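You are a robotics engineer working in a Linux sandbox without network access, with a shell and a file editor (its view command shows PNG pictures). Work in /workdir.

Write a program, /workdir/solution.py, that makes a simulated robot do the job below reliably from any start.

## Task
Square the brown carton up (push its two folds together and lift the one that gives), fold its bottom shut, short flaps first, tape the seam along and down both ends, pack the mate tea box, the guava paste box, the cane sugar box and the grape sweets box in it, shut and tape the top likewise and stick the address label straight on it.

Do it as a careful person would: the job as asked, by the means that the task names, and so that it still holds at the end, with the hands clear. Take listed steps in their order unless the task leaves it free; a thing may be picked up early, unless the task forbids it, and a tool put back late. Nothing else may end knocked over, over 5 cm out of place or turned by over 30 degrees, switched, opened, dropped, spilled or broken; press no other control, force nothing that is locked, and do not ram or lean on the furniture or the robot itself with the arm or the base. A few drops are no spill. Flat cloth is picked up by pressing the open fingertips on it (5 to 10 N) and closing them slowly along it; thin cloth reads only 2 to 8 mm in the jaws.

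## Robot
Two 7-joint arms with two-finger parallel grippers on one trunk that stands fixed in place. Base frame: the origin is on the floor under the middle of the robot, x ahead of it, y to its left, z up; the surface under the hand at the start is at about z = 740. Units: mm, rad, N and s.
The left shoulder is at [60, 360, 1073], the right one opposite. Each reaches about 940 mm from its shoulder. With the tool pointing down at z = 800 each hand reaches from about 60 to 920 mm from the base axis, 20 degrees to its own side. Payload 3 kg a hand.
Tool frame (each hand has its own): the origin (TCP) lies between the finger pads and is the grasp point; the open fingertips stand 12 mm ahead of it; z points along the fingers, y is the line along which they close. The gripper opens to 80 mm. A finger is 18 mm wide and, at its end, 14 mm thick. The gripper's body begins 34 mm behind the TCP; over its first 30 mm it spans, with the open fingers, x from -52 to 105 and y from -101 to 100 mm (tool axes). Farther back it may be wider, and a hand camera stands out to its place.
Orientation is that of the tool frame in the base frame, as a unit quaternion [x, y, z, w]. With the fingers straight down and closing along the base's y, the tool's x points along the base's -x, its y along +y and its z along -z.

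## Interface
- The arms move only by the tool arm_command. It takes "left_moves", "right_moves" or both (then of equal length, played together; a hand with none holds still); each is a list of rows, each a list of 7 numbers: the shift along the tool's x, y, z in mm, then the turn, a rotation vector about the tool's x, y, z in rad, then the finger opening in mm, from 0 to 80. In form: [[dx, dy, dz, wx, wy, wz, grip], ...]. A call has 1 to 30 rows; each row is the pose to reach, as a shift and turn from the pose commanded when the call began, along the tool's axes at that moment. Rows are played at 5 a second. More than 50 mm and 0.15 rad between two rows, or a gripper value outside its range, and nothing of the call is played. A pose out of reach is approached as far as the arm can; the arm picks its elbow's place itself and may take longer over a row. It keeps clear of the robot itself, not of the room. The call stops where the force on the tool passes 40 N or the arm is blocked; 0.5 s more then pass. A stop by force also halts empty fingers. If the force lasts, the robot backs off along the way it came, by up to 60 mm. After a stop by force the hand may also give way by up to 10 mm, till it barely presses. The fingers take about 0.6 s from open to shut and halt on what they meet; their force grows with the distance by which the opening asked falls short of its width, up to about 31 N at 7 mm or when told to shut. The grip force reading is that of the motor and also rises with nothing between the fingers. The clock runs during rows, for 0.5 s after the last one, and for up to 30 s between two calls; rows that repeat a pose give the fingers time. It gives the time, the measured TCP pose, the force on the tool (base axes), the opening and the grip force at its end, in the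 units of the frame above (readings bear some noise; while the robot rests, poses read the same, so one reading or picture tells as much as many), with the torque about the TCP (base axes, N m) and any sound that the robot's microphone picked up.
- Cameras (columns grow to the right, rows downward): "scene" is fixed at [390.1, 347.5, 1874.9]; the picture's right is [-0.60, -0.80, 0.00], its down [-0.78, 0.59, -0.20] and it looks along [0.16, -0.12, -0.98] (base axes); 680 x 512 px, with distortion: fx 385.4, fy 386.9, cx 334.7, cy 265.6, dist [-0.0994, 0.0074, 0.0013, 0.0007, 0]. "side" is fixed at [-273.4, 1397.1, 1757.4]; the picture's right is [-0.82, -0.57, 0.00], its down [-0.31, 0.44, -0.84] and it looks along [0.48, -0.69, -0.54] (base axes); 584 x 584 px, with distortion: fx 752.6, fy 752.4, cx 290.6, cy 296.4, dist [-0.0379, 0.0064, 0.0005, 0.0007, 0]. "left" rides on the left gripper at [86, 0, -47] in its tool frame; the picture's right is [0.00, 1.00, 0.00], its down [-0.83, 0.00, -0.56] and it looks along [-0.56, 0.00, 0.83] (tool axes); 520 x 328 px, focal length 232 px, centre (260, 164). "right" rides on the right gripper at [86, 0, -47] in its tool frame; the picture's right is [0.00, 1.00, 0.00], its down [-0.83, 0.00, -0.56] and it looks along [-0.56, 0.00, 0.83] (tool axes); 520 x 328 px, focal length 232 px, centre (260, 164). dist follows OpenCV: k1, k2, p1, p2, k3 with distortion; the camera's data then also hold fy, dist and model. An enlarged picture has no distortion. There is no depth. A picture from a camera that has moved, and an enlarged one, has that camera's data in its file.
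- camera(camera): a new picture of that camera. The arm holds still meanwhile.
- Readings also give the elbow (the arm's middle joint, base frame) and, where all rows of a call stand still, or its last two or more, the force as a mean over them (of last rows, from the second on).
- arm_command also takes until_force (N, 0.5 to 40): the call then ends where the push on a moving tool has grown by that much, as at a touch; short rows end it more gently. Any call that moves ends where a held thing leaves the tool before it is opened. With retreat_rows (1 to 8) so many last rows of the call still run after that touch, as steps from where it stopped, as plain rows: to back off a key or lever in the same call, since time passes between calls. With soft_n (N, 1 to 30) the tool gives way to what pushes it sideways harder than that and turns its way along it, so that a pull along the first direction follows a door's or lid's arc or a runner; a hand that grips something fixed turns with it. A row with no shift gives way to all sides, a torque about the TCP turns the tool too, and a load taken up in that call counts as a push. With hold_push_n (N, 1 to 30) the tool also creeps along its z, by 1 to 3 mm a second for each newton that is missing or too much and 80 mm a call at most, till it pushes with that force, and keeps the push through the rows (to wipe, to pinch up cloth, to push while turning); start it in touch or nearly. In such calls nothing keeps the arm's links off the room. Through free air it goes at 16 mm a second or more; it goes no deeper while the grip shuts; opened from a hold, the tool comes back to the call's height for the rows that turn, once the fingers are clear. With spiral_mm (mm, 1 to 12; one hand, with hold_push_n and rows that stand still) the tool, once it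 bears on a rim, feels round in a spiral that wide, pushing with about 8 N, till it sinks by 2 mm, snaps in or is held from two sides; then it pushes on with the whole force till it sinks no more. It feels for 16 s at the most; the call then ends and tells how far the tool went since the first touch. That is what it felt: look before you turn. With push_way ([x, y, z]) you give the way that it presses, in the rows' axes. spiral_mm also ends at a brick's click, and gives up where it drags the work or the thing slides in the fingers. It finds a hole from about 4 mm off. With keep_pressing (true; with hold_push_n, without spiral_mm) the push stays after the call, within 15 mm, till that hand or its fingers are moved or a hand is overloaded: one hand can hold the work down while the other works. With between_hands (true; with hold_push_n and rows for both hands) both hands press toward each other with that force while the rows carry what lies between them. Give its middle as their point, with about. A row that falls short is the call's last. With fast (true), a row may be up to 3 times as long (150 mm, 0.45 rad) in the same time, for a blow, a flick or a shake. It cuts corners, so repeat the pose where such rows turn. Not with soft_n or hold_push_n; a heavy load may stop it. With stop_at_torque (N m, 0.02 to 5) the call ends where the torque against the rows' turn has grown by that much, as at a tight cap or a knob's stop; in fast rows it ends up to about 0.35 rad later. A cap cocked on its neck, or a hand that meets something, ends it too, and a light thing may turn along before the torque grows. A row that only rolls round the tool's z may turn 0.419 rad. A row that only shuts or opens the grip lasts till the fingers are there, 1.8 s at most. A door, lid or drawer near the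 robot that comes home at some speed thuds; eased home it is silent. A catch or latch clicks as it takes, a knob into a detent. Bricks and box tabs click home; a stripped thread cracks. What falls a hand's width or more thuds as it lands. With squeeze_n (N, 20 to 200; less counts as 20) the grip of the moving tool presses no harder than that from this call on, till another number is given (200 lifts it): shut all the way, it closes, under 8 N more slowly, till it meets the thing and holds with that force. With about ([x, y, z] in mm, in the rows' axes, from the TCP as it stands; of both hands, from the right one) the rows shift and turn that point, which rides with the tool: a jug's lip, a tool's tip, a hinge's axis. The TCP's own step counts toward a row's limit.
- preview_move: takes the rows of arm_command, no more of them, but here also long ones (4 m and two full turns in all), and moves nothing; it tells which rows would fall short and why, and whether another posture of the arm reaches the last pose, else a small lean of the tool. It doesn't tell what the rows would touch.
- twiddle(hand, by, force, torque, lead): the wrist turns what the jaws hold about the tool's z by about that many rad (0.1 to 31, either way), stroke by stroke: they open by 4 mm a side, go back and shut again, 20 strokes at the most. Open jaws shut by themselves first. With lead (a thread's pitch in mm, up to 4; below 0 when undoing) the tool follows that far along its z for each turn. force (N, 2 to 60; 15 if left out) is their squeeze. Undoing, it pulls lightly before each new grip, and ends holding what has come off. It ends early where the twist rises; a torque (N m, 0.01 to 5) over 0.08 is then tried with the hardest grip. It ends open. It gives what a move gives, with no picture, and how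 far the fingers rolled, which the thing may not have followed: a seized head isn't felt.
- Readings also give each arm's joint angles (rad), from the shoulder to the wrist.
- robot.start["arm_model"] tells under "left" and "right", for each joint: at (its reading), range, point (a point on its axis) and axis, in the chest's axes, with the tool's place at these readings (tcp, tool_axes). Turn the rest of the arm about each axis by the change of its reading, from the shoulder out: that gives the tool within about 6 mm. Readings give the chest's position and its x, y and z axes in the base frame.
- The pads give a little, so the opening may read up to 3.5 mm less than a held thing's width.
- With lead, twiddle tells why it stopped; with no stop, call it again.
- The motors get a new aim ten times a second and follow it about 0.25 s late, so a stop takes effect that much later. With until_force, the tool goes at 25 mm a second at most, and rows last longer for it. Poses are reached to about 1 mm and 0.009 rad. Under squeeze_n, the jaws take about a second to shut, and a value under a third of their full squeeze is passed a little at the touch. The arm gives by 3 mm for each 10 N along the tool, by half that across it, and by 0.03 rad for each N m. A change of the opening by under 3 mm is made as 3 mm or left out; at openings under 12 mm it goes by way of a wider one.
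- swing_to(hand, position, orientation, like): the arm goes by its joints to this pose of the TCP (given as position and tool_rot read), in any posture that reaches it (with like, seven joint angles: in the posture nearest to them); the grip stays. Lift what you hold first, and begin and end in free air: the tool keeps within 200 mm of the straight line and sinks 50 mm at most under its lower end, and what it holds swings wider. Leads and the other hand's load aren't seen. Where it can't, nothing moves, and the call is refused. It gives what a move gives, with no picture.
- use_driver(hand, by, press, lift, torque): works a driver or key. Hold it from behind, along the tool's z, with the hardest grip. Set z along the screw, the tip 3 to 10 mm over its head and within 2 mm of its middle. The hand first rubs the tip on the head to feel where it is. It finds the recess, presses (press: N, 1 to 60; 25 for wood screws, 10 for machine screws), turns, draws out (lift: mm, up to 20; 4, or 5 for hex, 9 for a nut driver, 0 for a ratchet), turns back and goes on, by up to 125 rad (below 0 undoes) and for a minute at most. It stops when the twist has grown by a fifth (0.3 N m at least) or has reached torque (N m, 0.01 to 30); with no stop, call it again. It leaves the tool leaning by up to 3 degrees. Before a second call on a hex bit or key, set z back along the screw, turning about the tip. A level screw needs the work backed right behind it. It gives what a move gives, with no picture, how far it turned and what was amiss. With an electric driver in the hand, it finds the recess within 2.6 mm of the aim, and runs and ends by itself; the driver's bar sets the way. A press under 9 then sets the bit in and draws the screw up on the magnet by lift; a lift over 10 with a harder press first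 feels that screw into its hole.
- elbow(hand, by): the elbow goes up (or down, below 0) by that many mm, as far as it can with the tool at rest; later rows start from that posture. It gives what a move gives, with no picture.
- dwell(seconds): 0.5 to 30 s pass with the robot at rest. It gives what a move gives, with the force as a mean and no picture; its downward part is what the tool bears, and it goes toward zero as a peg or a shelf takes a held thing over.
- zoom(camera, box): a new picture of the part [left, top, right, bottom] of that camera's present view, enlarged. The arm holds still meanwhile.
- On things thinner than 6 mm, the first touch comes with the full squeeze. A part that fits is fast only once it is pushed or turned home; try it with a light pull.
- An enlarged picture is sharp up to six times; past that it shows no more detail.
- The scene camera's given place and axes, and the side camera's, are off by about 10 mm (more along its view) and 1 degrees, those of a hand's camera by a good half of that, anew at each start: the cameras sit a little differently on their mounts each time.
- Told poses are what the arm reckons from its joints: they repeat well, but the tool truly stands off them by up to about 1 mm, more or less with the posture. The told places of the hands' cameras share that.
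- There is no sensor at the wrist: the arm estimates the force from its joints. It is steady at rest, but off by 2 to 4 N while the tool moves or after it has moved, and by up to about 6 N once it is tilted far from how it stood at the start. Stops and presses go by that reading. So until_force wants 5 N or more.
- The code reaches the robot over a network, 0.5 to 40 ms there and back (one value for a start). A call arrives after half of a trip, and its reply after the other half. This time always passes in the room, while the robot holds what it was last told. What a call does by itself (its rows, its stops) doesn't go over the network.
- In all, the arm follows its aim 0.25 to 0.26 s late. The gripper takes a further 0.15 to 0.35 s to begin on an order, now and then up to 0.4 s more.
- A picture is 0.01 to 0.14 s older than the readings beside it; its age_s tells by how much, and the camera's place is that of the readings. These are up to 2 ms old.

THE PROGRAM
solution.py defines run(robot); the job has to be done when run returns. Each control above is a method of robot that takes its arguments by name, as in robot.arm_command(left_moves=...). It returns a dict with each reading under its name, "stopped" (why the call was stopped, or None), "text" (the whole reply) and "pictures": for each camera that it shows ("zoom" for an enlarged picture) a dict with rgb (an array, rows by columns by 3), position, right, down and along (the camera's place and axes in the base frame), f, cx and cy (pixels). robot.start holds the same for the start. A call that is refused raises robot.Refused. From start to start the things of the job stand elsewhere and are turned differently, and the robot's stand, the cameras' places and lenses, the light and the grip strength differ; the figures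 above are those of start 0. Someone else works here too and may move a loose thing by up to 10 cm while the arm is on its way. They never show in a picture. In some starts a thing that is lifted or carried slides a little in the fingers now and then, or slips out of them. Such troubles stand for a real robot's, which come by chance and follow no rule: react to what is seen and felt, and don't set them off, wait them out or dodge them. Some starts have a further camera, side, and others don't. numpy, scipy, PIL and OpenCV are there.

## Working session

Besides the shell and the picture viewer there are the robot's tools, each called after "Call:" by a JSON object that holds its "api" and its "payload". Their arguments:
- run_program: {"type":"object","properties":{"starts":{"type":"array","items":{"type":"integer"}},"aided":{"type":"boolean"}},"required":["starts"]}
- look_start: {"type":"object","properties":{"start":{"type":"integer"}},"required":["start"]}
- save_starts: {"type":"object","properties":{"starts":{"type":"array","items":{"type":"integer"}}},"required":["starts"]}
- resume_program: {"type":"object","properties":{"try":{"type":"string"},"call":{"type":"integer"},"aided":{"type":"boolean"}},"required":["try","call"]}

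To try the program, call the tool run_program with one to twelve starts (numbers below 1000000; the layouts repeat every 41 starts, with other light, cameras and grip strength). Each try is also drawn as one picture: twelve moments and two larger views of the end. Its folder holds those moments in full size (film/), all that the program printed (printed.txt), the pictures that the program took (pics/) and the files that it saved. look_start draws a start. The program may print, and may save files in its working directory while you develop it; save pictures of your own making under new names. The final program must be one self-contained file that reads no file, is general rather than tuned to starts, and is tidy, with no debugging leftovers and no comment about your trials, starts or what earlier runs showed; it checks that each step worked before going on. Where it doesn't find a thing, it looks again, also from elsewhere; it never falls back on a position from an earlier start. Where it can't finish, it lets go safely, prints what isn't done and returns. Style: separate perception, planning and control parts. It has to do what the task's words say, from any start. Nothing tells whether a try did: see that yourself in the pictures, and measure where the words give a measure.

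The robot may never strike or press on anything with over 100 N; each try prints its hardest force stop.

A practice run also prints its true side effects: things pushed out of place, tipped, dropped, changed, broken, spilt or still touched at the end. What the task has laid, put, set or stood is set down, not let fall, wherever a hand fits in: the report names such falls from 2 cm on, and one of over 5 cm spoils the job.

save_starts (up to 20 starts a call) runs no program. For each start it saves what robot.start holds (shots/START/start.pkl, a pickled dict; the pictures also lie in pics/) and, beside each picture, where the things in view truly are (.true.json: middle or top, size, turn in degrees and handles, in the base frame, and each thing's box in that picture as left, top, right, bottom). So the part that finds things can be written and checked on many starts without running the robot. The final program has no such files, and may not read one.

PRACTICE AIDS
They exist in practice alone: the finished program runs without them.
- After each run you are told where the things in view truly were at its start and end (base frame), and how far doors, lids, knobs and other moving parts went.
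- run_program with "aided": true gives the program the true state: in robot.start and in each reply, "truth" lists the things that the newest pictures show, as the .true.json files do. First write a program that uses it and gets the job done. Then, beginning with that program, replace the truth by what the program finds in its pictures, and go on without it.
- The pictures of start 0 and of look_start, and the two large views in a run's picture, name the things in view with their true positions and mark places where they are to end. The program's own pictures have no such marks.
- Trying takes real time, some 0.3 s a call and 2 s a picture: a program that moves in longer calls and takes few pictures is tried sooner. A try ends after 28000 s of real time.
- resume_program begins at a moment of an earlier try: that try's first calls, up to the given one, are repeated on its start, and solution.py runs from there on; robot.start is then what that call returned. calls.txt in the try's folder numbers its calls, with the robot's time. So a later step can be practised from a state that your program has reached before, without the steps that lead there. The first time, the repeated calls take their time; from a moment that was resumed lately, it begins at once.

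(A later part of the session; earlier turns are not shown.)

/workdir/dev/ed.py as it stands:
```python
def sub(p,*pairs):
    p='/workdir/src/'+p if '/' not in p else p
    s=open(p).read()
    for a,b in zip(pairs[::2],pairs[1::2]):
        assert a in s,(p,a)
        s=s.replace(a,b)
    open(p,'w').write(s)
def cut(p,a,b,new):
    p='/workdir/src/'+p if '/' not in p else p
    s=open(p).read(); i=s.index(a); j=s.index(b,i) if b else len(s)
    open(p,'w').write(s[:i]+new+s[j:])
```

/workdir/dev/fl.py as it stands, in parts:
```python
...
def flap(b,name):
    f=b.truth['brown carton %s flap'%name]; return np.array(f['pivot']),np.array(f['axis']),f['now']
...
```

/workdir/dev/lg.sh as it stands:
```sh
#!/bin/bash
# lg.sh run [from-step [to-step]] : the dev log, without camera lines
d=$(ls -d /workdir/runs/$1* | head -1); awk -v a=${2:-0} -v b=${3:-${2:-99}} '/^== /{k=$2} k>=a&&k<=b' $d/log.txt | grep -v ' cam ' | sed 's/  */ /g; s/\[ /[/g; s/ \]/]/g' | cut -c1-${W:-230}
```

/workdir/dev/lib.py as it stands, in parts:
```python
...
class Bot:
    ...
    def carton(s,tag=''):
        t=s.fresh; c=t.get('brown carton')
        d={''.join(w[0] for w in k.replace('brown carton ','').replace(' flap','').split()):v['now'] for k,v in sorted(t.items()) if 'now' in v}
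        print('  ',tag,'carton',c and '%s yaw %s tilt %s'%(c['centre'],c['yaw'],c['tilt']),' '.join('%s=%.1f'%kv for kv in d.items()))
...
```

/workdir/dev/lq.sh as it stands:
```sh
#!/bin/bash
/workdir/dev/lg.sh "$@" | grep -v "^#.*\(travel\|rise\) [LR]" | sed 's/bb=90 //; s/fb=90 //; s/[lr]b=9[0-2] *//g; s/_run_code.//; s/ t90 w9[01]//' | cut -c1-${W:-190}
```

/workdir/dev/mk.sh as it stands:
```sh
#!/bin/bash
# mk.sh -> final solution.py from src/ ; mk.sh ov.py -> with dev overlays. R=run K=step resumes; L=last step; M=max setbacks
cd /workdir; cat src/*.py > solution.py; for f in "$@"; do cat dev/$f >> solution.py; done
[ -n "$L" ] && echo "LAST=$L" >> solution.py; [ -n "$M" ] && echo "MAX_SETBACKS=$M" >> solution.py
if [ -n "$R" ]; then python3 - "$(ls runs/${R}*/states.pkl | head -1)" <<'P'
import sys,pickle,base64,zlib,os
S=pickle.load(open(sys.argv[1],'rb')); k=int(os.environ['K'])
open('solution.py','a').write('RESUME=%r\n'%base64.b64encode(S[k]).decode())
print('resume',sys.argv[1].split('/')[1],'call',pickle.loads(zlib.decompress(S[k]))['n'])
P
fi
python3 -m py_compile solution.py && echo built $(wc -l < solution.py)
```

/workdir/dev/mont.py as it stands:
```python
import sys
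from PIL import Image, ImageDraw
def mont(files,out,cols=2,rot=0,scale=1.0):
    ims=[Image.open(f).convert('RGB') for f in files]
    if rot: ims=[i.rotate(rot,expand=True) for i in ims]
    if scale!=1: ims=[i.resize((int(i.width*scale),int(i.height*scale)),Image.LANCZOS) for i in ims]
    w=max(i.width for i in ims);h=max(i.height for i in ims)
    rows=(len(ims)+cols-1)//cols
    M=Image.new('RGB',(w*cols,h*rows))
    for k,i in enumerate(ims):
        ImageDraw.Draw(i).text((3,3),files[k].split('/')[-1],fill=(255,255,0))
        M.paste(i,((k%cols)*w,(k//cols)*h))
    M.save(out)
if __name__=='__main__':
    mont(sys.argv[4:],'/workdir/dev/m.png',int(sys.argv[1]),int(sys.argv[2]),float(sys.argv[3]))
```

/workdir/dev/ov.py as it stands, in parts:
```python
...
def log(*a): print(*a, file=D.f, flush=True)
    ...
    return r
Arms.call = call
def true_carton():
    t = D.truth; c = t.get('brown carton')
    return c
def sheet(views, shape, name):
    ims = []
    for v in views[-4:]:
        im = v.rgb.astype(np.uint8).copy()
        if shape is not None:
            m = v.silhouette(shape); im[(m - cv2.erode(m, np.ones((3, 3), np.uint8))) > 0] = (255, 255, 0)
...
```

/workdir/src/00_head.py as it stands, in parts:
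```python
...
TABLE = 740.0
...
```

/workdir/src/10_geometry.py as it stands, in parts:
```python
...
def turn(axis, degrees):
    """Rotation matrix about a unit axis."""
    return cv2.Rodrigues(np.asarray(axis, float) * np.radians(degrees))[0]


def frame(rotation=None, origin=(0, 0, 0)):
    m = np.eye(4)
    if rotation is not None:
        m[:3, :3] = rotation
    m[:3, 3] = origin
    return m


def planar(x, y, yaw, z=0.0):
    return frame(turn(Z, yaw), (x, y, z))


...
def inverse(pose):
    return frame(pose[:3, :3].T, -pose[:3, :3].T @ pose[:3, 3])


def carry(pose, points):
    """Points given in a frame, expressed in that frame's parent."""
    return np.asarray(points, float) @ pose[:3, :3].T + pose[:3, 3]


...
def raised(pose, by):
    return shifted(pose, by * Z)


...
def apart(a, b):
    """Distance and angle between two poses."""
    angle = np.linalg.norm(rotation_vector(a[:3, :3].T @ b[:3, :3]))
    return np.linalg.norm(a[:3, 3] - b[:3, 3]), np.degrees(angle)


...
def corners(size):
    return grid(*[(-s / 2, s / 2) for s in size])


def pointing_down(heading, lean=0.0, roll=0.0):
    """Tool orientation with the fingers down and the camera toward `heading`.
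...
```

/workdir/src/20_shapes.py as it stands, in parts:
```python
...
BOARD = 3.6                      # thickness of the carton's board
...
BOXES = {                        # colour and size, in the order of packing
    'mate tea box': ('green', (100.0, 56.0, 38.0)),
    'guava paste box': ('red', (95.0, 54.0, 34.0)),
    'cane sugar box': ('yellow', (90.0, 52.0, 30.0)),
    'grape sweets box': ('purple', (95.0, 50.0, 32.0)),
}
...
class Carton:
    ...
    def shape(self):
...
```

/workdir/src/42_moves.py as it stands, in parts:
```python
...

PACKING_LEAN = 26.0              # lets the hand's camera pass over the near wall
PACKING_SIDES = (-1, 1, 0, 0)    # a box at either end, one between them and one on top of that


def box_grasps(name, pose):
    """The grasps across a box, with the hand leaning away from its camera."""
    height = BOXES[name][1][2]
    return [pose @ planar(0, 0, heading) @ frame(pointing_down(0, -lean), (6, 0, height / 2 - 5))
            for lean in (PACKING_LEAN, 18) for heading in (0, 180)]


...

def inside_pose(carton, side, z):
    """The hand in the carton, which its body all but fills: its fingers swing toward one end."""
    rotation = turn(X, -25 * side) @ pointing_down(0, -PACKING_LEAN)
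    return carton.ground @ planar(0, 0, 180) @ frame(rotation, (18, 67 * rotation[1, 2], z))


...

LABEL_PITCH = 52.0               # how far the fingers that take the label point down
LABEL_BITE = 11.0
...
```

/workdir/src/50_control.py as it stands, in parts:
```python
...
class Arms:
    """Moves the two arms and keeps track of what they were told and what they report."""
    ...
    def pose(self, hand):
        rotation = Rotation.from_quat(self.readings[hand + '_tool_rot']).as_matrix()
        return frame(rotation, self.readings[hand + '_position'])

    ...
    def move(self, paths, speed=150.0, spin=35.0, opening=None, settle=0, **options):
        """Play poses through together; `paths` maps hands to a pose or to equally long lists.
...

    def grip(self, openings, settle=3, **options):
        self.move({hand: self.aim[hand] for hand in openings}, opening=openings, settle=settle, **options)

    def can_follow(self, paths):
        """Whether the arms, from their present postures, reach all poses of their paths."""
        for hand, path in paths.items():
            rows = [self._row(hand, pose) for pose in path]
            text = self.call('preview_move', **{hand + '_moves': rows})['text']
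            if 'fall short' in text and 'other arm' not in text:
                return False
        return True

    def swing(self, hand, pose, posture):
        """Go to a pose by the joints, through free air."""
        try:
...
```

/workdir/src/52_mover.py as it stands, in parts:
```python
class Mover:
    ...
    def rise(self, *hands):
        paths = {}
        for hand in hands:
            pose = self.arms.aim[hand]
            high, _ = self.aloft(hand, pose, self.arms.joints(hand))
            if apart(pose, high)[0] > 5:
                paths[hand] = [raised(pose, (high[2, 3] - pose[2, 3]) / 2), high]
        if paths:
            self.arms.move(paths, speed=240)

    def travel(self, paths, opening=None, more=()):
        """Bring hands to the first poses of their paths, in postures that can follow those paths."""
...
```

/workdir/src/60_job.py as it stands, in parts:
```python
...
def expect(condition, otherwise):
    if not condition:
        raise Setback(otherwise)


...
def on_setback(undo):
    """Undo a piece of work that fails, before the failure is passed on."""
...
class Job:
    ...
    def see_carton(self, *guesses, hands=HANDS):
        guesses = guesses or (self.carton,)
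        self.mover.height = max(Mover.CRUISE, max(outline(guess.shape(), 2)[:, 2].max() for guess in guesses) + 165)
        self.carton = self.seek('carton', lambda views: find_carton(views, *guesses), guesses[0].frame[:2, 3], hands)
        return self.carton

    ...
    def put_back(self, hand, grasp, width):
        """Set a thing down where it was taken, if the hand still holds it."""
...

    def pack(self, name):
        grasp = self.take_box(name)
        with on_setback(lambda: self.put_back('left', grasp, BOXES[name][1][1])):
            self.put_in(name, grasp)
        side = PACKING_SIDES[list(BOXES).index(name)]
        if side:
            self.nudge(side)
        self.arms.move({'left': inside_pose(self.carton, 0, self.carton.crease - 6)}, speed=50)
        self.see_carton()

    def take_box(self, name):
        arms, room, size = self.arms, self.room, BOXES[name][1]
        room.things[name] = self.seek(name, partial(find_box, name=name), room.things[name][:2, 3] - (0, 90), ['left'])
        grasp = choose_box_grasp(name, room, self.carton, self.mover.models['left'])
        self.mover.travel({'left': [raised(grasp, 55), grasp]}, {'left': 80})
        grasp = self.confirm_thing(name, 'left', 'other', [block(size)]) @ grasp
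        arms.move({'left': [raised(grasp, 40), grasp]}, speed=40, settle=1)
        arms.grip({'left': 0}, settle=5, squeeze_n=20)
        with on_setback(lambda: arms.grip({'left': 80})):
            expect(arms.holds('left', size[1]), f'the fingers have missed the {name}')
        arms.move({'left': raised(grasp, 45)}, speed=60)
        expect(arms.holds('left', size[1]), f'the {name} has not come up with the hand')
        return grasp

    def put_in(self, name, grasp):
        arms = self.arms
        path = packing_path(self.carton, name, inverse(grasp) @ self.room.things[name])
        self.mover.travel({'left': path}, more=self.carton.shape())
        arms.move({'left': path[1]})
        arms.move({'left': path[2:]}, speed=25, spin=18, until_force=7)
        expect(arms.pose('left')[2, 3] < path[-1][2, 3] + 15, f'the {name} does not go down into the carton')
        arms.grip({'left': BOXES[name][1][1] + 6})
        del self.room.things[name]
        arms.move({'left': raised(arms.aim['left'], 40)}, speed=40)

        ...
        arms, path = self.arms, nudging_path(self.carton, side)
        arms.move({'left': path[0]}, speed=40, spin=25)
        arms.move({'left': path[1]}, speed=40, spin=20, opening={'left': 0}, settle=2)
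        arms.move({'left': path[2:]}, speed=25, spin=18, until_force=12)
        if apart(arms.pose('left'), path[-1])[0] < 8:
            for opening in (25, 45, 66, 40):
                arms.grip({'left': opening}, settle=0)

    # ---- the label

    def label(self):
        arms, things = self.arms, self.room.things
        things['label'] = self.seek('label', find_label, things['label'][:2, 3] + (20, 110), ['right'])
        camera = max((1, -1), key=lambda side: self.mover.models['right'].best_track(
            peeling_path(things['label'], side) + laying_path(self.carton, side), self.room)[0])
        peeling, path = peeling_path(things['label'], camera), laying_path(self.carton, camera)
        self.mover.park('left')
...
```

```bash
cd /workdir
python3 - <<'E'
exec(open('dev/ed.py').read())
sub('42_moves.py','''PACKING_SIDES = (-1, 1, 0, 0)    # a box at either end, one between them and one on top of that
''','')
cut('42_moves.py','def inside_pose','LABEL_PITCH =','''def inside_pose(carton, roll, z):
    """The hand in the carton, which its body all but fills: a roll swings its fingers toward one end."""
    rotation = turn(X, -roll) @ pointing_down(0, -PACKING_LEAN)
    return carton.ground @ planar(0, 0, 180) @ frame(rotation, (18, 67 * rotation[1, 2], z))


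def packing_path(carton, name, in_hand, roll, floor):
    """The hand's way down into the carton, till the box stands at a height."""
    z = floor - carry(inside_pose(carton, roll, 0) @ in_hand, corners(BOXES[name][1]))[:, 2].min()
    stations = ((0, carton.crease + 150), (0, carton.crease + 60), (0, max(carton.crease - 6, z + 25)),
                (roll, z + 20), (roll, z))
    return [inside_pose(carton, *station) for station in stations]


def nudging_path(carton):
    """The shut fingers go down beside the first box; opening, they will slide it to the carton's end."""
    return [inside_pose(carton, *station) for station in ((9, TABLE + 75), (9, TABLE + 45), (0, TABLE + 38))]


''')
cut('60_job.py','    def pack(self, name):','    def take_box','''    def pack(self, name):
        """The first box goes to one end of the carton, the others are stacked in its middle."""
        names = list(BOXES)
        first = name == names[0]
        floor = TABLE + BOARD + sum(BOXES[other][1][2] for other in names[1:names.index(name)])
        grasp = self.take_box(name)
        with on_setback(lambda: self.put_back('left', grasp, BOXES[name][1][1])):
            self.put_in(name, grasp, -25 if first else 0, floor)
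        if first:
            self.nudge()
        self.arms.move({'left': inside_pose(self.carton, 0, max(self.carton.crease, self.arms.aim['left'][2, 3]))}, speed=50)
        self.see_carton()

''')
cut('60_job.py','    def put_in','    # ---- the label','''    def put_in(self, name, grasp, roll, floor):
        arms = self.arms
        path = packing_path(self.carton, name, inverse(grasp) @ self.room.things[name], roll, floor)
        self.mover.travel({'left': path}, more=self.carton.shape())
        arms.move({'left': path[1]})
        if not arms.move({'left': path[2:4]}, speed=25, spin=18, until_force=8)['stopped']:
            arms.move({'left': path[4]}, speed=10, until_force=6)
        expect(arms.pose('left')[2, 3] < path[-1][2, 3] + 15, f'the {name} does not go down into the carton')
        arms.grip({'left': BOXES[name][1][1] + 6})
        del self.room.things[name]
        arms.move({'left': raised(arms.aim['left'], 40)}, speed=40)

    def nudge(self):
        """Slide the box just put in to the end of the carton."""
        arms, path = self.arms, nudging_path(self.carton)
        arms.move({'left': raised(path[0], 10)}, speed=40, spin=25)
        arms.move({'left': path[0]}, speed=40, opening={'left': 0}, settle=4)
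        if not arms.move({'left': path[1:]}, speed=15, spin=15, until_force=10)['stopped']:
            for opening in (25, 45, 67, 40):
                arms.grip({'left': opening}, settle=0)

''')
E
R=053 K=8 M=4 dev/mk.sh ov.py
```

```text
resume 053_start0 call 176
built 1800
```

Call:
{"api": "resume_program", "payload": {"try": "053_start0", "call": 176, "aided": true}}

```text
start 0: the program ran to its end; ended at 454 s after 76 calls; force stops 1, the hardest at 40 N; side effects: none; picture: runs/058_start0/film.png
truly, at the start (base frame, mm): brown carton middle [575.0, 155.0, 742.0], turned -90.0 degrees; mate tea box middle [506.0, 385.0, 759.0], turned -136.0 degrees; brown carton inside top [520.0, 155.0, 818.0], turned -90.0 degrees; guava paste box middle [439.0, 528.0, 757.0], turned 87.0 degrees; cane sugar box middle [619.0, 355.0, 755.0], turned -63.0 degrees; grape sweets box middle [719.0, 391.0, 756.0], turned 103.0 degrees; address label middle [565.0, -370.0, 815.0], turned -90.0 degrees; brown carton back top flap middle [674.0, 5.0, 751.0], turned to 0.0 degrees (shut 90.0, open 0.0); brown carton back wall middle [575.0, 5.0, 751.0], turned to 178.0 degrees (shut 90.0, open 0.0); red tape gun middle [614.0, -218.0, 769.0], turned 5.0 degrees; brown carton back bottom flap middle [476.0, 5.0, 751.0], turned to 0.0 degrees (shut 90.0, open 0.0); brown carton front top flap middle [674.0, 155.0, 742.0], turned to 0.0 degrees (shut 90.0, open 0.0); brown carton left top flap middle [670.0, 190.0, 748.0], turned to 0.0 degrees (shut 90.0, open 0.0); brown carton left bottom flap middle [480.0, 190.0, 748.0], turned to 0.0 degrees (shut 90.0, open 0.0); table football ball middle [557.0, 554.0, 763.0], turned -176.0 degrees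; brown carton left wall middle [575.0, 190.0, 748.0], turned to 2.0 degrees (shut 90.0, open 0.0)
truly, at the end (base frame, mm): brown carton middle [650.0, 29.0, 802.0], turned -88.0 degrees; mate tea box middle [563.0, -51.0, 766.0], turned -3.0 degrees; brown carton inside top [573.0, 27.0, 748.0], turned -88.0 degrees; guava paste box middle [560.0, 26.0, 761.0], turned -178.0 degrees; cane sugar box middle [619.0, 355.0, 755.0], turned -63.0 degrees; grape sweets box middle [719.0, 391.0, 756.0], turned 103.0 degrees; address label middle [565.0, -370.0, 815.0], turned -90.0 degrees; brown carton right top flap middle [577.0, -84.0, 897.0], turned to 0.0 degrees (shut 90.0, open 0.0); brown carton back top flap middle [465.0, 24.0, 885.0], turned to -54.8 degrees (shut 90.0, open 0.0); brown carton front top flap middle [681.0, 31.0, 886.0], turned to -53.6 degrees (shut 90.0, open 0.0)
truly, parts that move: brown carton back top flap turns from 90 (shut) to 0 (open) degrees: 0 at the start, -54.8 to 0 on the way, -54.8 at the end; brown carton back wall turns from 90 (shut) to 0 (open) degrees: 178 at the start, 89.5 to 178 on the way, 89.5 at the end; brown carton back bottom flap turns from 90 (shut) to 0 (open) degrees: 0 at the start, 0 to 90.3 on the way, 90.3 at the end; brown carton front top flap turns from 90 (shut) to 0 (open) degrees: 0 at the start, -54.1 to 0 on the way, -53.6 at the end; brown carton left top flap turns from 90 (shut) to 0 (open) degrees: 0 at the start, 0 to 0 on the way, 0 at the end; brown carton left bottom flap turns from 90 (shut) to 0 (open) degrees: 0 at the start, 0 to 90.4 on the way, 90 at the end; brown carton left wall turns from 90 (shut) to 0 (open) degrees: 2 at the start, 2 to 90.5 on the way, 90.5 at the end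; brown carton right top flap turns from 90 (shut) to 0 (open) degrees: 0 at the start, 0 to 0 on the way, 0 at the end
packing the guava paste box: stopped in row 1 (left hand): the force on the tool passed its limit at 40 N (the readings are from after the stop); the commanded pose is now the measured one
packing the guava paste box: the guava paste box is not to be seen
packing the guava paste box: the guava paste box is not to be seen
Not done: packing the guava paste box, packing the cane sugar box, packing the grape sweets box, shutting the top, taping the top, sticking the label on
```

```bash
cd /workdir; W=170 dev/lq.sh 058 8 9 | sed 's/bt=-5[45] ft=-5[345]//' | sed -n 5,36p
```

```text
#185 357s take_box/grip L[510 388 773] F[-1.6 0.5 -1.2] w55 | C[656 29 802] y-89  
#186 359s pack/take_box L[510 388 818] F[-0.2 1.2 -0.2] w55 | C[656 29 802] y-89  
#191 367s pack/put_in L[560 28 921] F[-0.4 -0.7 -0.7] w55 | C[656 29 802] y-89  
#192 373s pack/put_in L[560 3 805] F[-0.6 -0.3 -1.1] w55 | C[656 29 802] y-89  
#193 376s pack/put_in L[561 4 794] F[1. -0.1 -1.3] w55 | C[654 30 802] y-89  stopped in row 9 (left hand): the force on the t
#194 377s put_in/grip L[561 4 794] F[1.1 -0.1 0.8] w62 | C[653 30 802] y-89  
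#195 378s pack/put_in L[561 4 834] F[-1. 1.2 -1.9] w62 | C[653 30 802] y-89  
#196 381s pack/nudge L[559 38 825] F[-1.1 1.3 2.] w62 | C[653 30 802] y-89  
#197 382s pack/nudge L[559 38 815] F[-1.3 0. 0.8] w19 | C[653 30 802] y-89  
#198 386s pack/nudge L[561 28 781] F[-0.6 1.3 5.3] w0 | C[653 30 802] y-89  
#199 387s nudge/grip L[561 28 781] F[-1.3 0.3 0.] w25 | C[653 29 802] y-89  
#200 388s nudge/grip L[561 28 781] F[-1.2 0.4 0.] w45 | C[653 29 802] y-89  
#201 389s nudge/grip L[561 28 781] F[-1.1 0.6 0.3] w67 | C[653 28 802] y-89  
#202 391s nudge/grip L[561 28 781] F[-1.2 0.4 0.1] w40 | C[653 28 802] y-89  
#203 393s pack L[560 28 861] F[-0.3 0.5 1.4] w40 | C[653 28 802] y-89  
 carton [576.4 27.5 1.2] skew -0.0 [-53.2 -55.3 1.2 -1.5] sup 0.84/1307 moved [-1.4 -1.2 -0.1] err[0.2 1.2 -1.] 0.2 | C[653 28 802] y-89 
== 9 packing the guava paste box (after call 209)
 locate other [437.9 527.2 89.8] score 0.63 sup 0.51/68 guava paste box err[-1.1 -0.8] 2.8
 locate other [438.3 526.8 86.2] score 0.00 sup 0.68/287 guava paste box err[-0.7 -1.2] -0.8
#217 410s pack/take_box L[438 532 766] F[-0.7 0.1 1.4] w80 | C[653 28 802] y-89  
#218 412s take_box/grip L[438 532 766] F[-0.7 -0.3 1.6] w52 | C[653 28 802] y-89  
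#219 414s pack/take_box L[438 532 812] F[0.2 0.5 -1.5] w52 | C[653 28 802] y-89  
#224 421s pack/put_in L[556 27 922] F[-1.4 0.4 -0.8] w52 | C[653 28 802] y-89  
#225 427s pack/put_in L[558 26 792] F[-0.2 0.2 -0.5] w52 | C[653 28 802] y-89  
#226 430s pack/put_in L[558 26 781] F[0.6 0.2 -1.2] w52 | C[652 29 802] y-88  stopped in row 10 (left hand): the force on the
#227 431s put_in/grip L[557 26 781] F[0. 0.5 1.2] w60 | C[650 29 802] y-88  stopped in row 1 (left hand): the force on the to
 SETBACK stopped in row 1 (left hand): the force on the tool passed its limit at 40 N (the readings are from after the stop); the commanded pose is now the measured one
#228 432s let_go L[557 27 821] F[-0.2 0.6 -0.5] w60 | C[650 29 802] y-88  
#229 434s let_go R[557 -161 1170] F[1.4 -1. -2.9] w80 | C[650 29 802] y-88  
== 9 packing the guava paste box (after call 229)
 locate other [584. 339.9 130.7] score 0.01 sup 0.14/16 cane sugar box err[-35. -15.1] 13.7
 locate other [584.3 339.9 130.1] score 0.01 sup 0.14/31 cane sugar box err[-34.7 -15.1] 13.1
```

```bash
cd /workdir
python3 - <<'E'
exec(open('dev/ed.py').read())
sub('42_moves.py','''def box_grasps(name, pose):''','''def box_grasps(name, pose):''',
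"height / 2 - 5))","height / 2 - 3))",
'''lets the hand's camera pass over the near wall
''','''lets the hand's camera pass over the near wall
PACKING_ROLLS = (-25, 7, 0, 0)   # the first box goes to one end, the others are stacked in the middle
''',
'''def packing_path(carton, name, in_hand, roll, floor):
    """The hand's way down into the carton, till the box stands at a height."""
''','''def packing_path(carton, name, in_hand, floor):
    """The hand's way down into the carton, till the box stands at a height or the camera nears the flap."""
    roll = PACKING_ROLLS[list(BOXES).index(name)]
''',
"(roll, z + 20), (roll, z))","(roll, z + 20), (roll, max(z, TABLE + 41)))",
"(0, TABLE + 38))]","(0, TABLE + 41))]")
sub('60_job.py',"self.put_in(name, grasp, -25 if first else 0, floor)","self.put_in(name, grasp, floor)",
"def put_in(self, name, grasp, roll, floor)","def put_in(self, name, grasp, floor)",
"self.room.things[name], roll, floor)","self.room.things[name], floor)",
'''        arms.move({'left': raised(arms.aim['left'], 40)}, speed=40)

    def nudge''','''        arms.move({'left': raised(arms.aim['left'], 40)}, speed=40)
        arms.resume_aim('left')

    def nudge''',
"(25, 45, 67, 40)","(25, 45, 60, 70, 40)")
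sub('50_control.py','''    def grip(self, openings, settle=3, **options):
        self.move({hand: self.aim[hand] for hand in openings}, opening=openings, settle=settle, **options)
''','''    def grip(self, openings, settle=3, **options):
        """Move the fingers alone; if a knock halts them, they are told once more."""
        try:
            self.move({hand: self.aim[hand] for hand in openings}, opening=openings, settle=settle, **options)
        except Setback:
            self.move({hand: self.aim[hand] for hand in openings}, settle=settle, **options)

    def resume_aim(self, *hands):
        """A stop shifts the commanded pose by an untold amount; in free air the measured pose gives it back."""
        for hand in hands:
            distance, angle = apart(self.aim[hand], self.pose(hand))
            if distance > 1.8 or angle > 0.8:
                self.aim[hand] = self.pose(hand)
''')
sub('52_mover.py','''        if paths:
            self.arms.move(paths, speed=240)
''','''        if paths:
            self.arms.move(paths, speed=240, settle=1)
        self.arms.resume_aim(*hands)
''')
s=open('dev/ov.py').read()
s=s.replace("Arms.call = call\n","""Arms.call = call
_ra = Arms.resume_aim
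def resume_aim(s, *hands):
    for h in hands:
        d, a = apart(s.aim[h], s.pose(h))
        if d > 1.8 or a > .8: log('   sync', h, s.pose(h)[:3, 3] - s.aim[h][:3, 3], '%.1f' % a)
    _ra(s, *hands)
Arms.resume_aim = resume_aim
""")
open('dev/ov.py','w').write(s)
E
R=058 K=9 M=4 dev/mk.sh ov.py; R=053 K=8 M=4 dev/mk.sh ov.py
```

```text
resume 058_start0 call 209
built 1822
resume 053_start0 call 176
built 1822
```

Call:
{"api": "resume_program", "payload": {"try": "053_start0", "call": 176, "aided": true}}

```text
start 0: the program ran to its end; ended at 781 s after 272 calls; force stops 0; side effects: none; picture: runs/059_start0/film.png
truly, at the start (base frame, mm): brown carton middle [575.0, 155.0, 742.0], turned -90.0 degrees; mate tea box middle [506.0, 385.0, 759.0], turned -136.0 degrees; brown carton inside top [520.0, 155.0, 818.0], turned -90.0 degrees; guava paste box middle [439.0, 528.0, 757.0], turned 87.0 degrees; cane sugar box middle [619.0, 355.0, 755.0], turned -63.0 degrees; grape sweets box middle [719.0, 391.0, 756.0], turned 103.0 degrees; address label middle [565.0, -370.0, 815.0], turned -90.0 degrees; brown carton back top flap middle [674.0, 5.0, 751.0], turned to 0.0 degrees (shut 90.0, open 0.0); brown carton back wall middle [575.0, 5.0, 751.0], turned to 178.0 degrees (shut 90.0, open 0.0); red tape gun middle [614.0, -218.0, 769.0], turned 5.0 degrees; brown carton back bottom flap middle [476.0, 5.0, 751.0], turned to 0.0 degrees (shut 90.0, open 0.0); brown carton front top flap middle [674.0, 155.0, 742.0], turned to 0.0 degrees (shut 90.0, open 0.0); brown carton left top flap middle [670.0, 190.0, 748.0], turned to 0.0 degrees (shut 90.0, open 0.0); brown carton left bottom flap middle [480.0, 190.0, 748.0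], turned to 0.0 degrees (shut 90.0, open 0.0); table football ball middle [557.0, 554.0, 763.0], turned -176.0 degrees; brown carton left wall middle [575.0, 190.0, 748.0], turned to 2.0 degrees (shut 90.0, open 0.0)
truly, at the end (base frame, mm): brown carton middle [654.0, 26.0, 802.0], turned -89.0 degrees; mate tea box middle [566.0, -54.0, 766.0], turned -4.0 degrees; guava paste box middle [561.0, 33.0, 760.0], turned -180.0 degrees; cane sugar box middle [566.0, 24.0, 792.0], turned -178.0 degrees; grape sweets box middle [568.0, 24.0, 823.0], turned 1.0 degrees; address label middle [543.0, 29.0, 865.0], turned 2.0 degrees; brown carton left top flap middle [576.0, 98.0, 855.0], turned to 96.0 degrees (shut 90.0, open 0.0); brown carton back top flap middle [539.0, 24.0, 863.0], turned to 90.7 degrees (shut 90.0, open 0.0); brown carton front top flap middle [616.0, 25.0, 863.0], turned to 90.5 degrees (shut 90.0, open 0.0)
truly, parts that move: brown carton back top flap turns from 90 (shut) to 0 (open) degrees: 0 at the start, -54.8 to 90.7 on the way, 90.7 at the end; brown carton back wall turns from 90 (shut) to 0 (open) degrees: 178 at the start, 89.5 to 178 on the way, 89.6 at the end; brown carton back bottom flap turns from 90 (shut) to 0 (open) degrees: 0 at the start, 0 to 90.3 on the way, 90.2 at the end; brown carton front top flap turns from 90 (shut) to 0 (open) degrees: 0 at the start, -54.1 to 90.5 on the way, 90.5 at the end; brown carton left top flap turns from 90 (shut) to 0 (open) degrees: 0 at the start, 0 to 152.5 on the way, 96 at the end; brown carton left bottom flap turns from 90 (shut) to 0 (open) degrees: 0 at the start, 0 to 90.4 on the way, 89.8 at the end; brown carton left wall turns from 90 (shut) to 0 (open) degrees: 2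 at the start, 2 to 90.5 on the way, 90.4 at the end; brown carton right top flap turns from 90 (shut) to 0 (open) degrees: 0 at the start, 0 to 154.9 on the way, 94.7 at the end
sticking the label on: the right arm cannot swing there: it found no way there; nothing moved
sticking the label on: the label is not to be seen
sticking the label on: the label is not to be seen
Not done: sticking the label on
```

```bash
cd /workdir; grep "sync" runs/059_start0/log.txt | cut -c1-80; W=150 dev/lq.sh 059 8 11 | sed 's/bt=-5[45] ft=-5[345]//' | grep "put_in\|nudge" | cut -c1-110; W=190 dev/lq.sh 059 14 | sed 's/bt=9[01] ft=9[01]//' | head -32
```

```text
   sync left [-2.1  0.5 -1.2] 0.5
   sync left [ 1.5 -1.  -0.3] 0.3
   sync left [-3.7 -0.6  0.9] 0.5
   sync left [-1.7 -0.6 -0.7] 0.5
   sync right [2.6 3.2 0.5] 1.0
   sync left [ 2.3  0.8 -0.5] 0.3
   sync right [ 1.1  2.  -0.9] 0.3
#191 368s pack/put_in L[560 29 922] F[-1.4 0.7 -1.3] w55 | C[656 29 802] y-89  
#192 373s pack/put_in L[561 3 807] F[-1. -0.2 -1.1] w55 | C[656 29 802] y-89  
#193 376s pack/put_in L[561 4 794] F[0.8 0.1 -1.5] w55 | C[654 30 802] y-89  stopped in row 9 (left hand)
#194 377s put_in/grip L[561 4 794] F[0.5 -0.4 -0.6] w62 | C[653 30 802] y-89  
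#195 379s pack/put_in L[560 4 834] F[-0.7 1. -1.3] w62 | C[653 30 802] y-89  
#196 381s pack/nudge L[560 38 825] F[-0.5 0.9 1.4] w62 | C[653 30 802] y-89  
#197 382s pack/nudge L[559 37 814] F[-1.2 0. 1.3] w20 | C[653 30 802] y-89  
#198 386s pack/nudge L[560 28 781] F[-1.2 1.2 2.2] w0 | C[653 29 802] y-89  
#199 387s nudge/grip L[560 28 781] F[-0.9 1.1 1.5] w25 | C[653 29 802] y-89  
#200 388s nudge/grip L[560 27 781] F[-0.7 0.7 0.5] w45 | C[653 29 802] y-89  
#201 389s nudge/grip L[560 28 781] F[-0.8 0.9 0.6] w60 | C[653 29 802] y-89  
#202 390s nudge/grip L[560 28 781] F[-0.8 0.7 2.2] w70 | C[653 27 802] y-89  
#203 392s nudge/grip L[559 28 781] F[-0.5 0.3 0.3] w40 | C[652 28 802] y-89  
#231 423s pack/put_in L[555 26 923] F[-0.7 0.6 -1.9] w52 | C[652 28 802] y-89  
#232 428s pack/put_in L[554 33 799] F[-0.3 0.6 -0.8] w52 | C[652 28 802] y-89  
#233 431s pack/put_in L[555 33 784] F[0.5 1.5 2.6] w52 | C[652 28 802] y-89  
#234 433s put_in/grip L[554 33 784] F[1.3 0.4 4.2] w60 | C[652 28 802] y-89  
#235 434s pack/put_in L[554 34 822] F[-1. 0.3 1.1] w60 | C[652 28 802] y-89  
#257 468s pack/put_in L[557 27 922] F[-1.2 0.4 0.] w51 | C[652 28 802] y-89  
#258 472s pack/put_in L[558 27 825] F[-0.8 0.6 -1.5] w51 | C[652 28 802] y-89  
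#259 475s pack/put_in L[558 27 805] F[-1.6 0.4 -0.1] w51 | C[652 28 802] y-89  
#260 476s put_in/grip L[557 27 805] F[-1.9 -0.1 0.4] w58 | C[652 28 802] y-89  
#261 478s pack/put_in L[558 27 845] F[-0.9 0.4 -0.2] w58 | C[652 28 802] y-89  
#283 509s pack/put_in L[557 27 922] F[0.4 0.6 1.3] w46 | C[652 28 802] y-89  
#284 512s pack/put_in L[557 27 857] F[0.4 0.6 -1.3] w46 | C[652 28 802] y-89  
#285 515s pack/put_in L[557 27 837] F[0. 1.1 1.5] w46 | C[652 28 802] y-89  
#286 516s put_in/grip L[557 27 836] F[-0.3 1.2 1.6] w57 | C[652 28 802] y-89  
#287 518s pack/put_in L[557 27 877] F[-0.1 0.5 -0.3] w57 | C[652 28 802] y-89  
== 14 sticking the label on (after call 386)
 locate white [565. -370.2 -0.1] score 0.89 sup 0.99/399 address label err[-0. -0.2] -0.1
 sync left [2.3 0.8 -0.5] 0.3
 sync right [1.1 2. -0.9] 0.3
#392 707s travel/swing swing_to R[481 -370 1166] F[-0.5 0.1 -1.8] w80 | C[654 26 802] y-89  lt=96 rt=95 
 locate white [564.3 -368.7 -0.1] score 0.00 sup 0.84/561 address label err[-0.7 1.3] -0.1
#396 711s label R[501 -369 840] F[-0.6 -1.6 -1.6] w30 | C[654 26 802] y-89  lt=96 rt=95 
#397 714s label R[522 -369 845] F[-0.3 -1.6 -2.5] w30 | C[654 26 802] y-89  lt=96 rt=95 
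#398 716s label/grip R[522 -369 844] F[1. -1. -1.1] w0 | C[654 26 802] y-89  lt=96 rt=95 
#399 721s label R[512 -368 979] F[2.1 -1.4 -2.6] w0 | C[654 26 802] y-89  lt=96 rt=95 
#407 734s label/hold_carton L[575 118 878] F[1.3 0.4 1.3] w72 | C[654 26 802] y-89  lt=96 rt=95 
#408 735s label/hold_carton L[575 118 878] F[-1.5 0. 18.] w72 | C[654 26 802] y-89  lt=96 rt=95 
#409 738s label R[542 28 971] F[0.3 -1.1 -0.7] w0 | C[654 26 802] y-89  lt=96 rt=95 
#410 743s label R[543 -13 898] F[0.7 -0.4 -0.7] w0 | C[654 26 802] y-89  lt=96 rt=95 
#411 745s label/grip R[543 -13 897] F[-0.2 -1.2 -1.5] w20 | C[654 26 802] y-89  lt=96 rt=95 
#412 747s label R[544 -59 898] F[-0.3 0.4 -1.6] w20 | C[654 26 802] y-89  lt=96 rt=95 
#413 749s label R[544 -58 947] F[0.9 -0.7 -1.5] w20 | C[654 26 802] y-89  lt=96 rt=95 
#414 751s label/release_carton L[575 117 940] F[1. 0.7 -2.3] w72 | C[654 26 802] y-89  lt=96 rt=95 
 carton [577.2 24.7 1.2] skew -0.1 [84.3 86. 89.6 90.] sup 0.88/729 moved [-0.3 -0.2 -0.2] err[-0. 0.1 -1.] 0.2 | C[654 26 802] y-89  lt=96 rt=95
#424 REFUSED swing_to it found no way there; nothing moved
 SETBACK the right arm cannot swing there: it found no way there; nothing moved
#425 762s let_go L[557 215 1170] F[0.4 1.5 -0.1] w80 | C[654 26 802] y-89  lt=96 rt=95 
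#426 764s let_go R[557 -165 1170] F[0. -1.5 -2.6] w80 | C[654 26 802] y-89  lt=96 rt=95 
== 14 sticking the label on (after call 426)
 locate white [533.7 132.3 88.1] score 0.66 sup 0.57/105 guava paste box err[-27.3 99.3] -1.9
 locate white [531.4 130.3 91.3] score 0.65 sup 0.51/182 guava paste box err[-29.6 97.3] 1.3
 locate white [1077.4 130. 48.3] score 0.63 sup 0.08/11 leaflet err[108.4 50.] -41.7
 SETBACK the label is not to be seen
#436 772s let_go L[557 214 1210] F[0.2 0.4 -0.8] w80 | C[654 26 802] y-89  lt=96 rt=95 
#437 774s let_go R[505 -399 1229] F[1.1 -1.6 -1.7] w80 | C[654 26 802] y-89  lt=96 rt=95 
== 14 sticking the label on (after call 437)
 locate white [532.4 130. 91.5] score 0.66 sup 0.57/106 guava paste box err[-28.6 97.] 1.5
```

View /workdir/runs/059_start0/film.png

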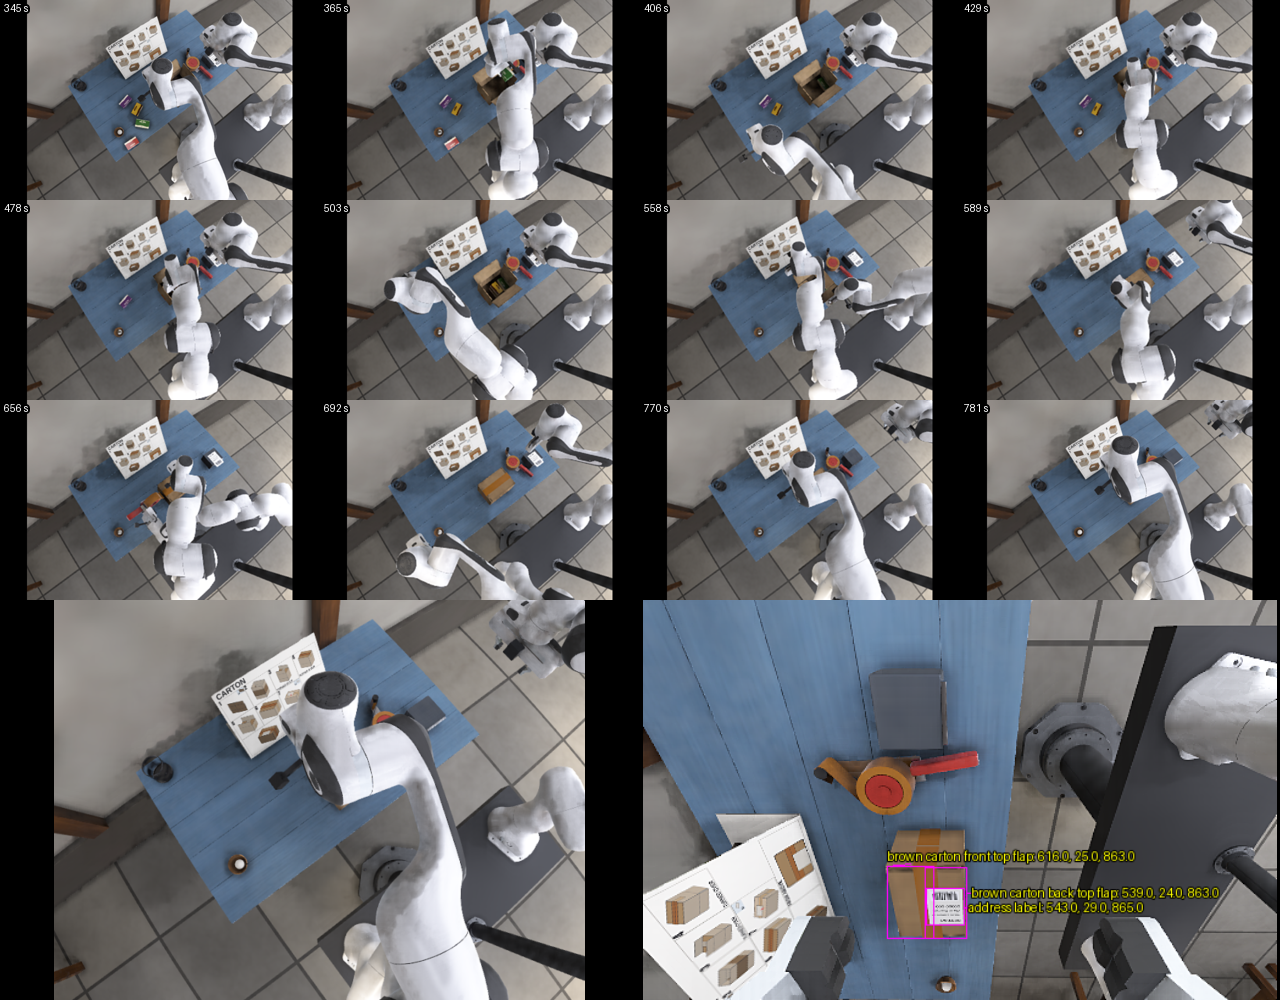

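```bash
cd /workdir; ls runs/059_start0/pics | tail -22 | tr '\n' ' '; grep -n "^#41[5-9]\|^#42[0-4]" runs/059_start0/log.txt | cut -c1-140; ls runs/059_start0/v4*; python3 - <<'E'
from PIL import Image
import glob
fs=sorted(glob.glob('/workdir/runs/059_start0/pics/*.png'))
print(fs[-12:])
E
```

```text
437_right.json 437_right.png 440_right.json 440_right.png 446_right.json 446_right.png 474_left.json 474_left.png 475_right.json 475_right.png 481_right.json 481_right.png 484_right.json 484_right.png 488_right.json 488_right.png 493_right.json 493_right.png 496_right.json 496_right.png 499_right.json 499_right.png 235:#415 753s travel/rise L[ 574  117 1130] F[-0.4  0.8 -1.9] w72 | C[654  26 802] y-89 t90 w90 bb=90 bt=91 fb=90 ft=90 lb=90 lt=96 rb=90 rt
236:#417 755s park/travel L[ 439  570 1131] F[-1.6  0.   0.3] w72 | C[654  26 802] y-89 t90 w90 bb=90 bt=91 fb=90 ft=90 lb=90 lt=96 rb=90 rt
237:#418 757s travel/rise R[ 544  -58 1167] F[-0.2  0.  -2.1] w20 | C[654  26 802] y-89 t90 w90 bb=90 bt=91 fb=90 ft=90 lb=90 lt=96 rb=90 rt
238:#421 760s look_from/travel L[ 558  214 1130] F[-0.4  0.2  0.2] w80 R[ 558 -166 1130] F[ 0.3 -1.2 -2. ] w80 | C[654  26 802] y-89 t90 w90
239:#422 cam left
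240:#423 cam right
242:#424 REFUSED swing_to it found no way there; nothing moved
runs/059_start0/v423_carton.jpg
runs/059_start0/v429_white.jpg
runs/059_start0/v432_white.jpg
runs/059_start0/v435_white.jpg
runs/059_start0/v440_white.jpg
runs/059_start0/v443_white.jpg
runs/059_start0/v446_white.jpg
['/workdir/runs/059_start0/pics/436_left.png', '/workdir/runs/059_start0/pics/437_right.png', '/workdir/runs/059_start0/pics/440_right.png', '/workdir/runs/059_start0/pics/446_right.png', '/workdir/runs/059_start0/pics/474_left.png', '/workdir/runs/059_start0/pics/475_right.png', '/workdir/runs/059_start0/pics/481_right.png', '/workdir/runs/059_start0/pics/484_right.png', '/workdir/runs/059_start0/pics/488_right.png', '/workdir/runs/059_start0/pics/493_right.png', '/workdir/runs/059_start0/pics/496_right.png', '/workdir/runs/059_start0/pics/499_right.png']
```

```bash
cd /workdir; python3 dev/mont.py 2 0 1.5 runs/059_start0/pics/474_left.png runs/059_start0/pics/475_right.png start0/pics/000_left.png start0/pics/000_right.png; ls start0/pics
```

```text
000_left.json
000_left.png
000_right.json
000_right.png
000_scene.json
000_scene.png
000_side.json
000_side.png
```

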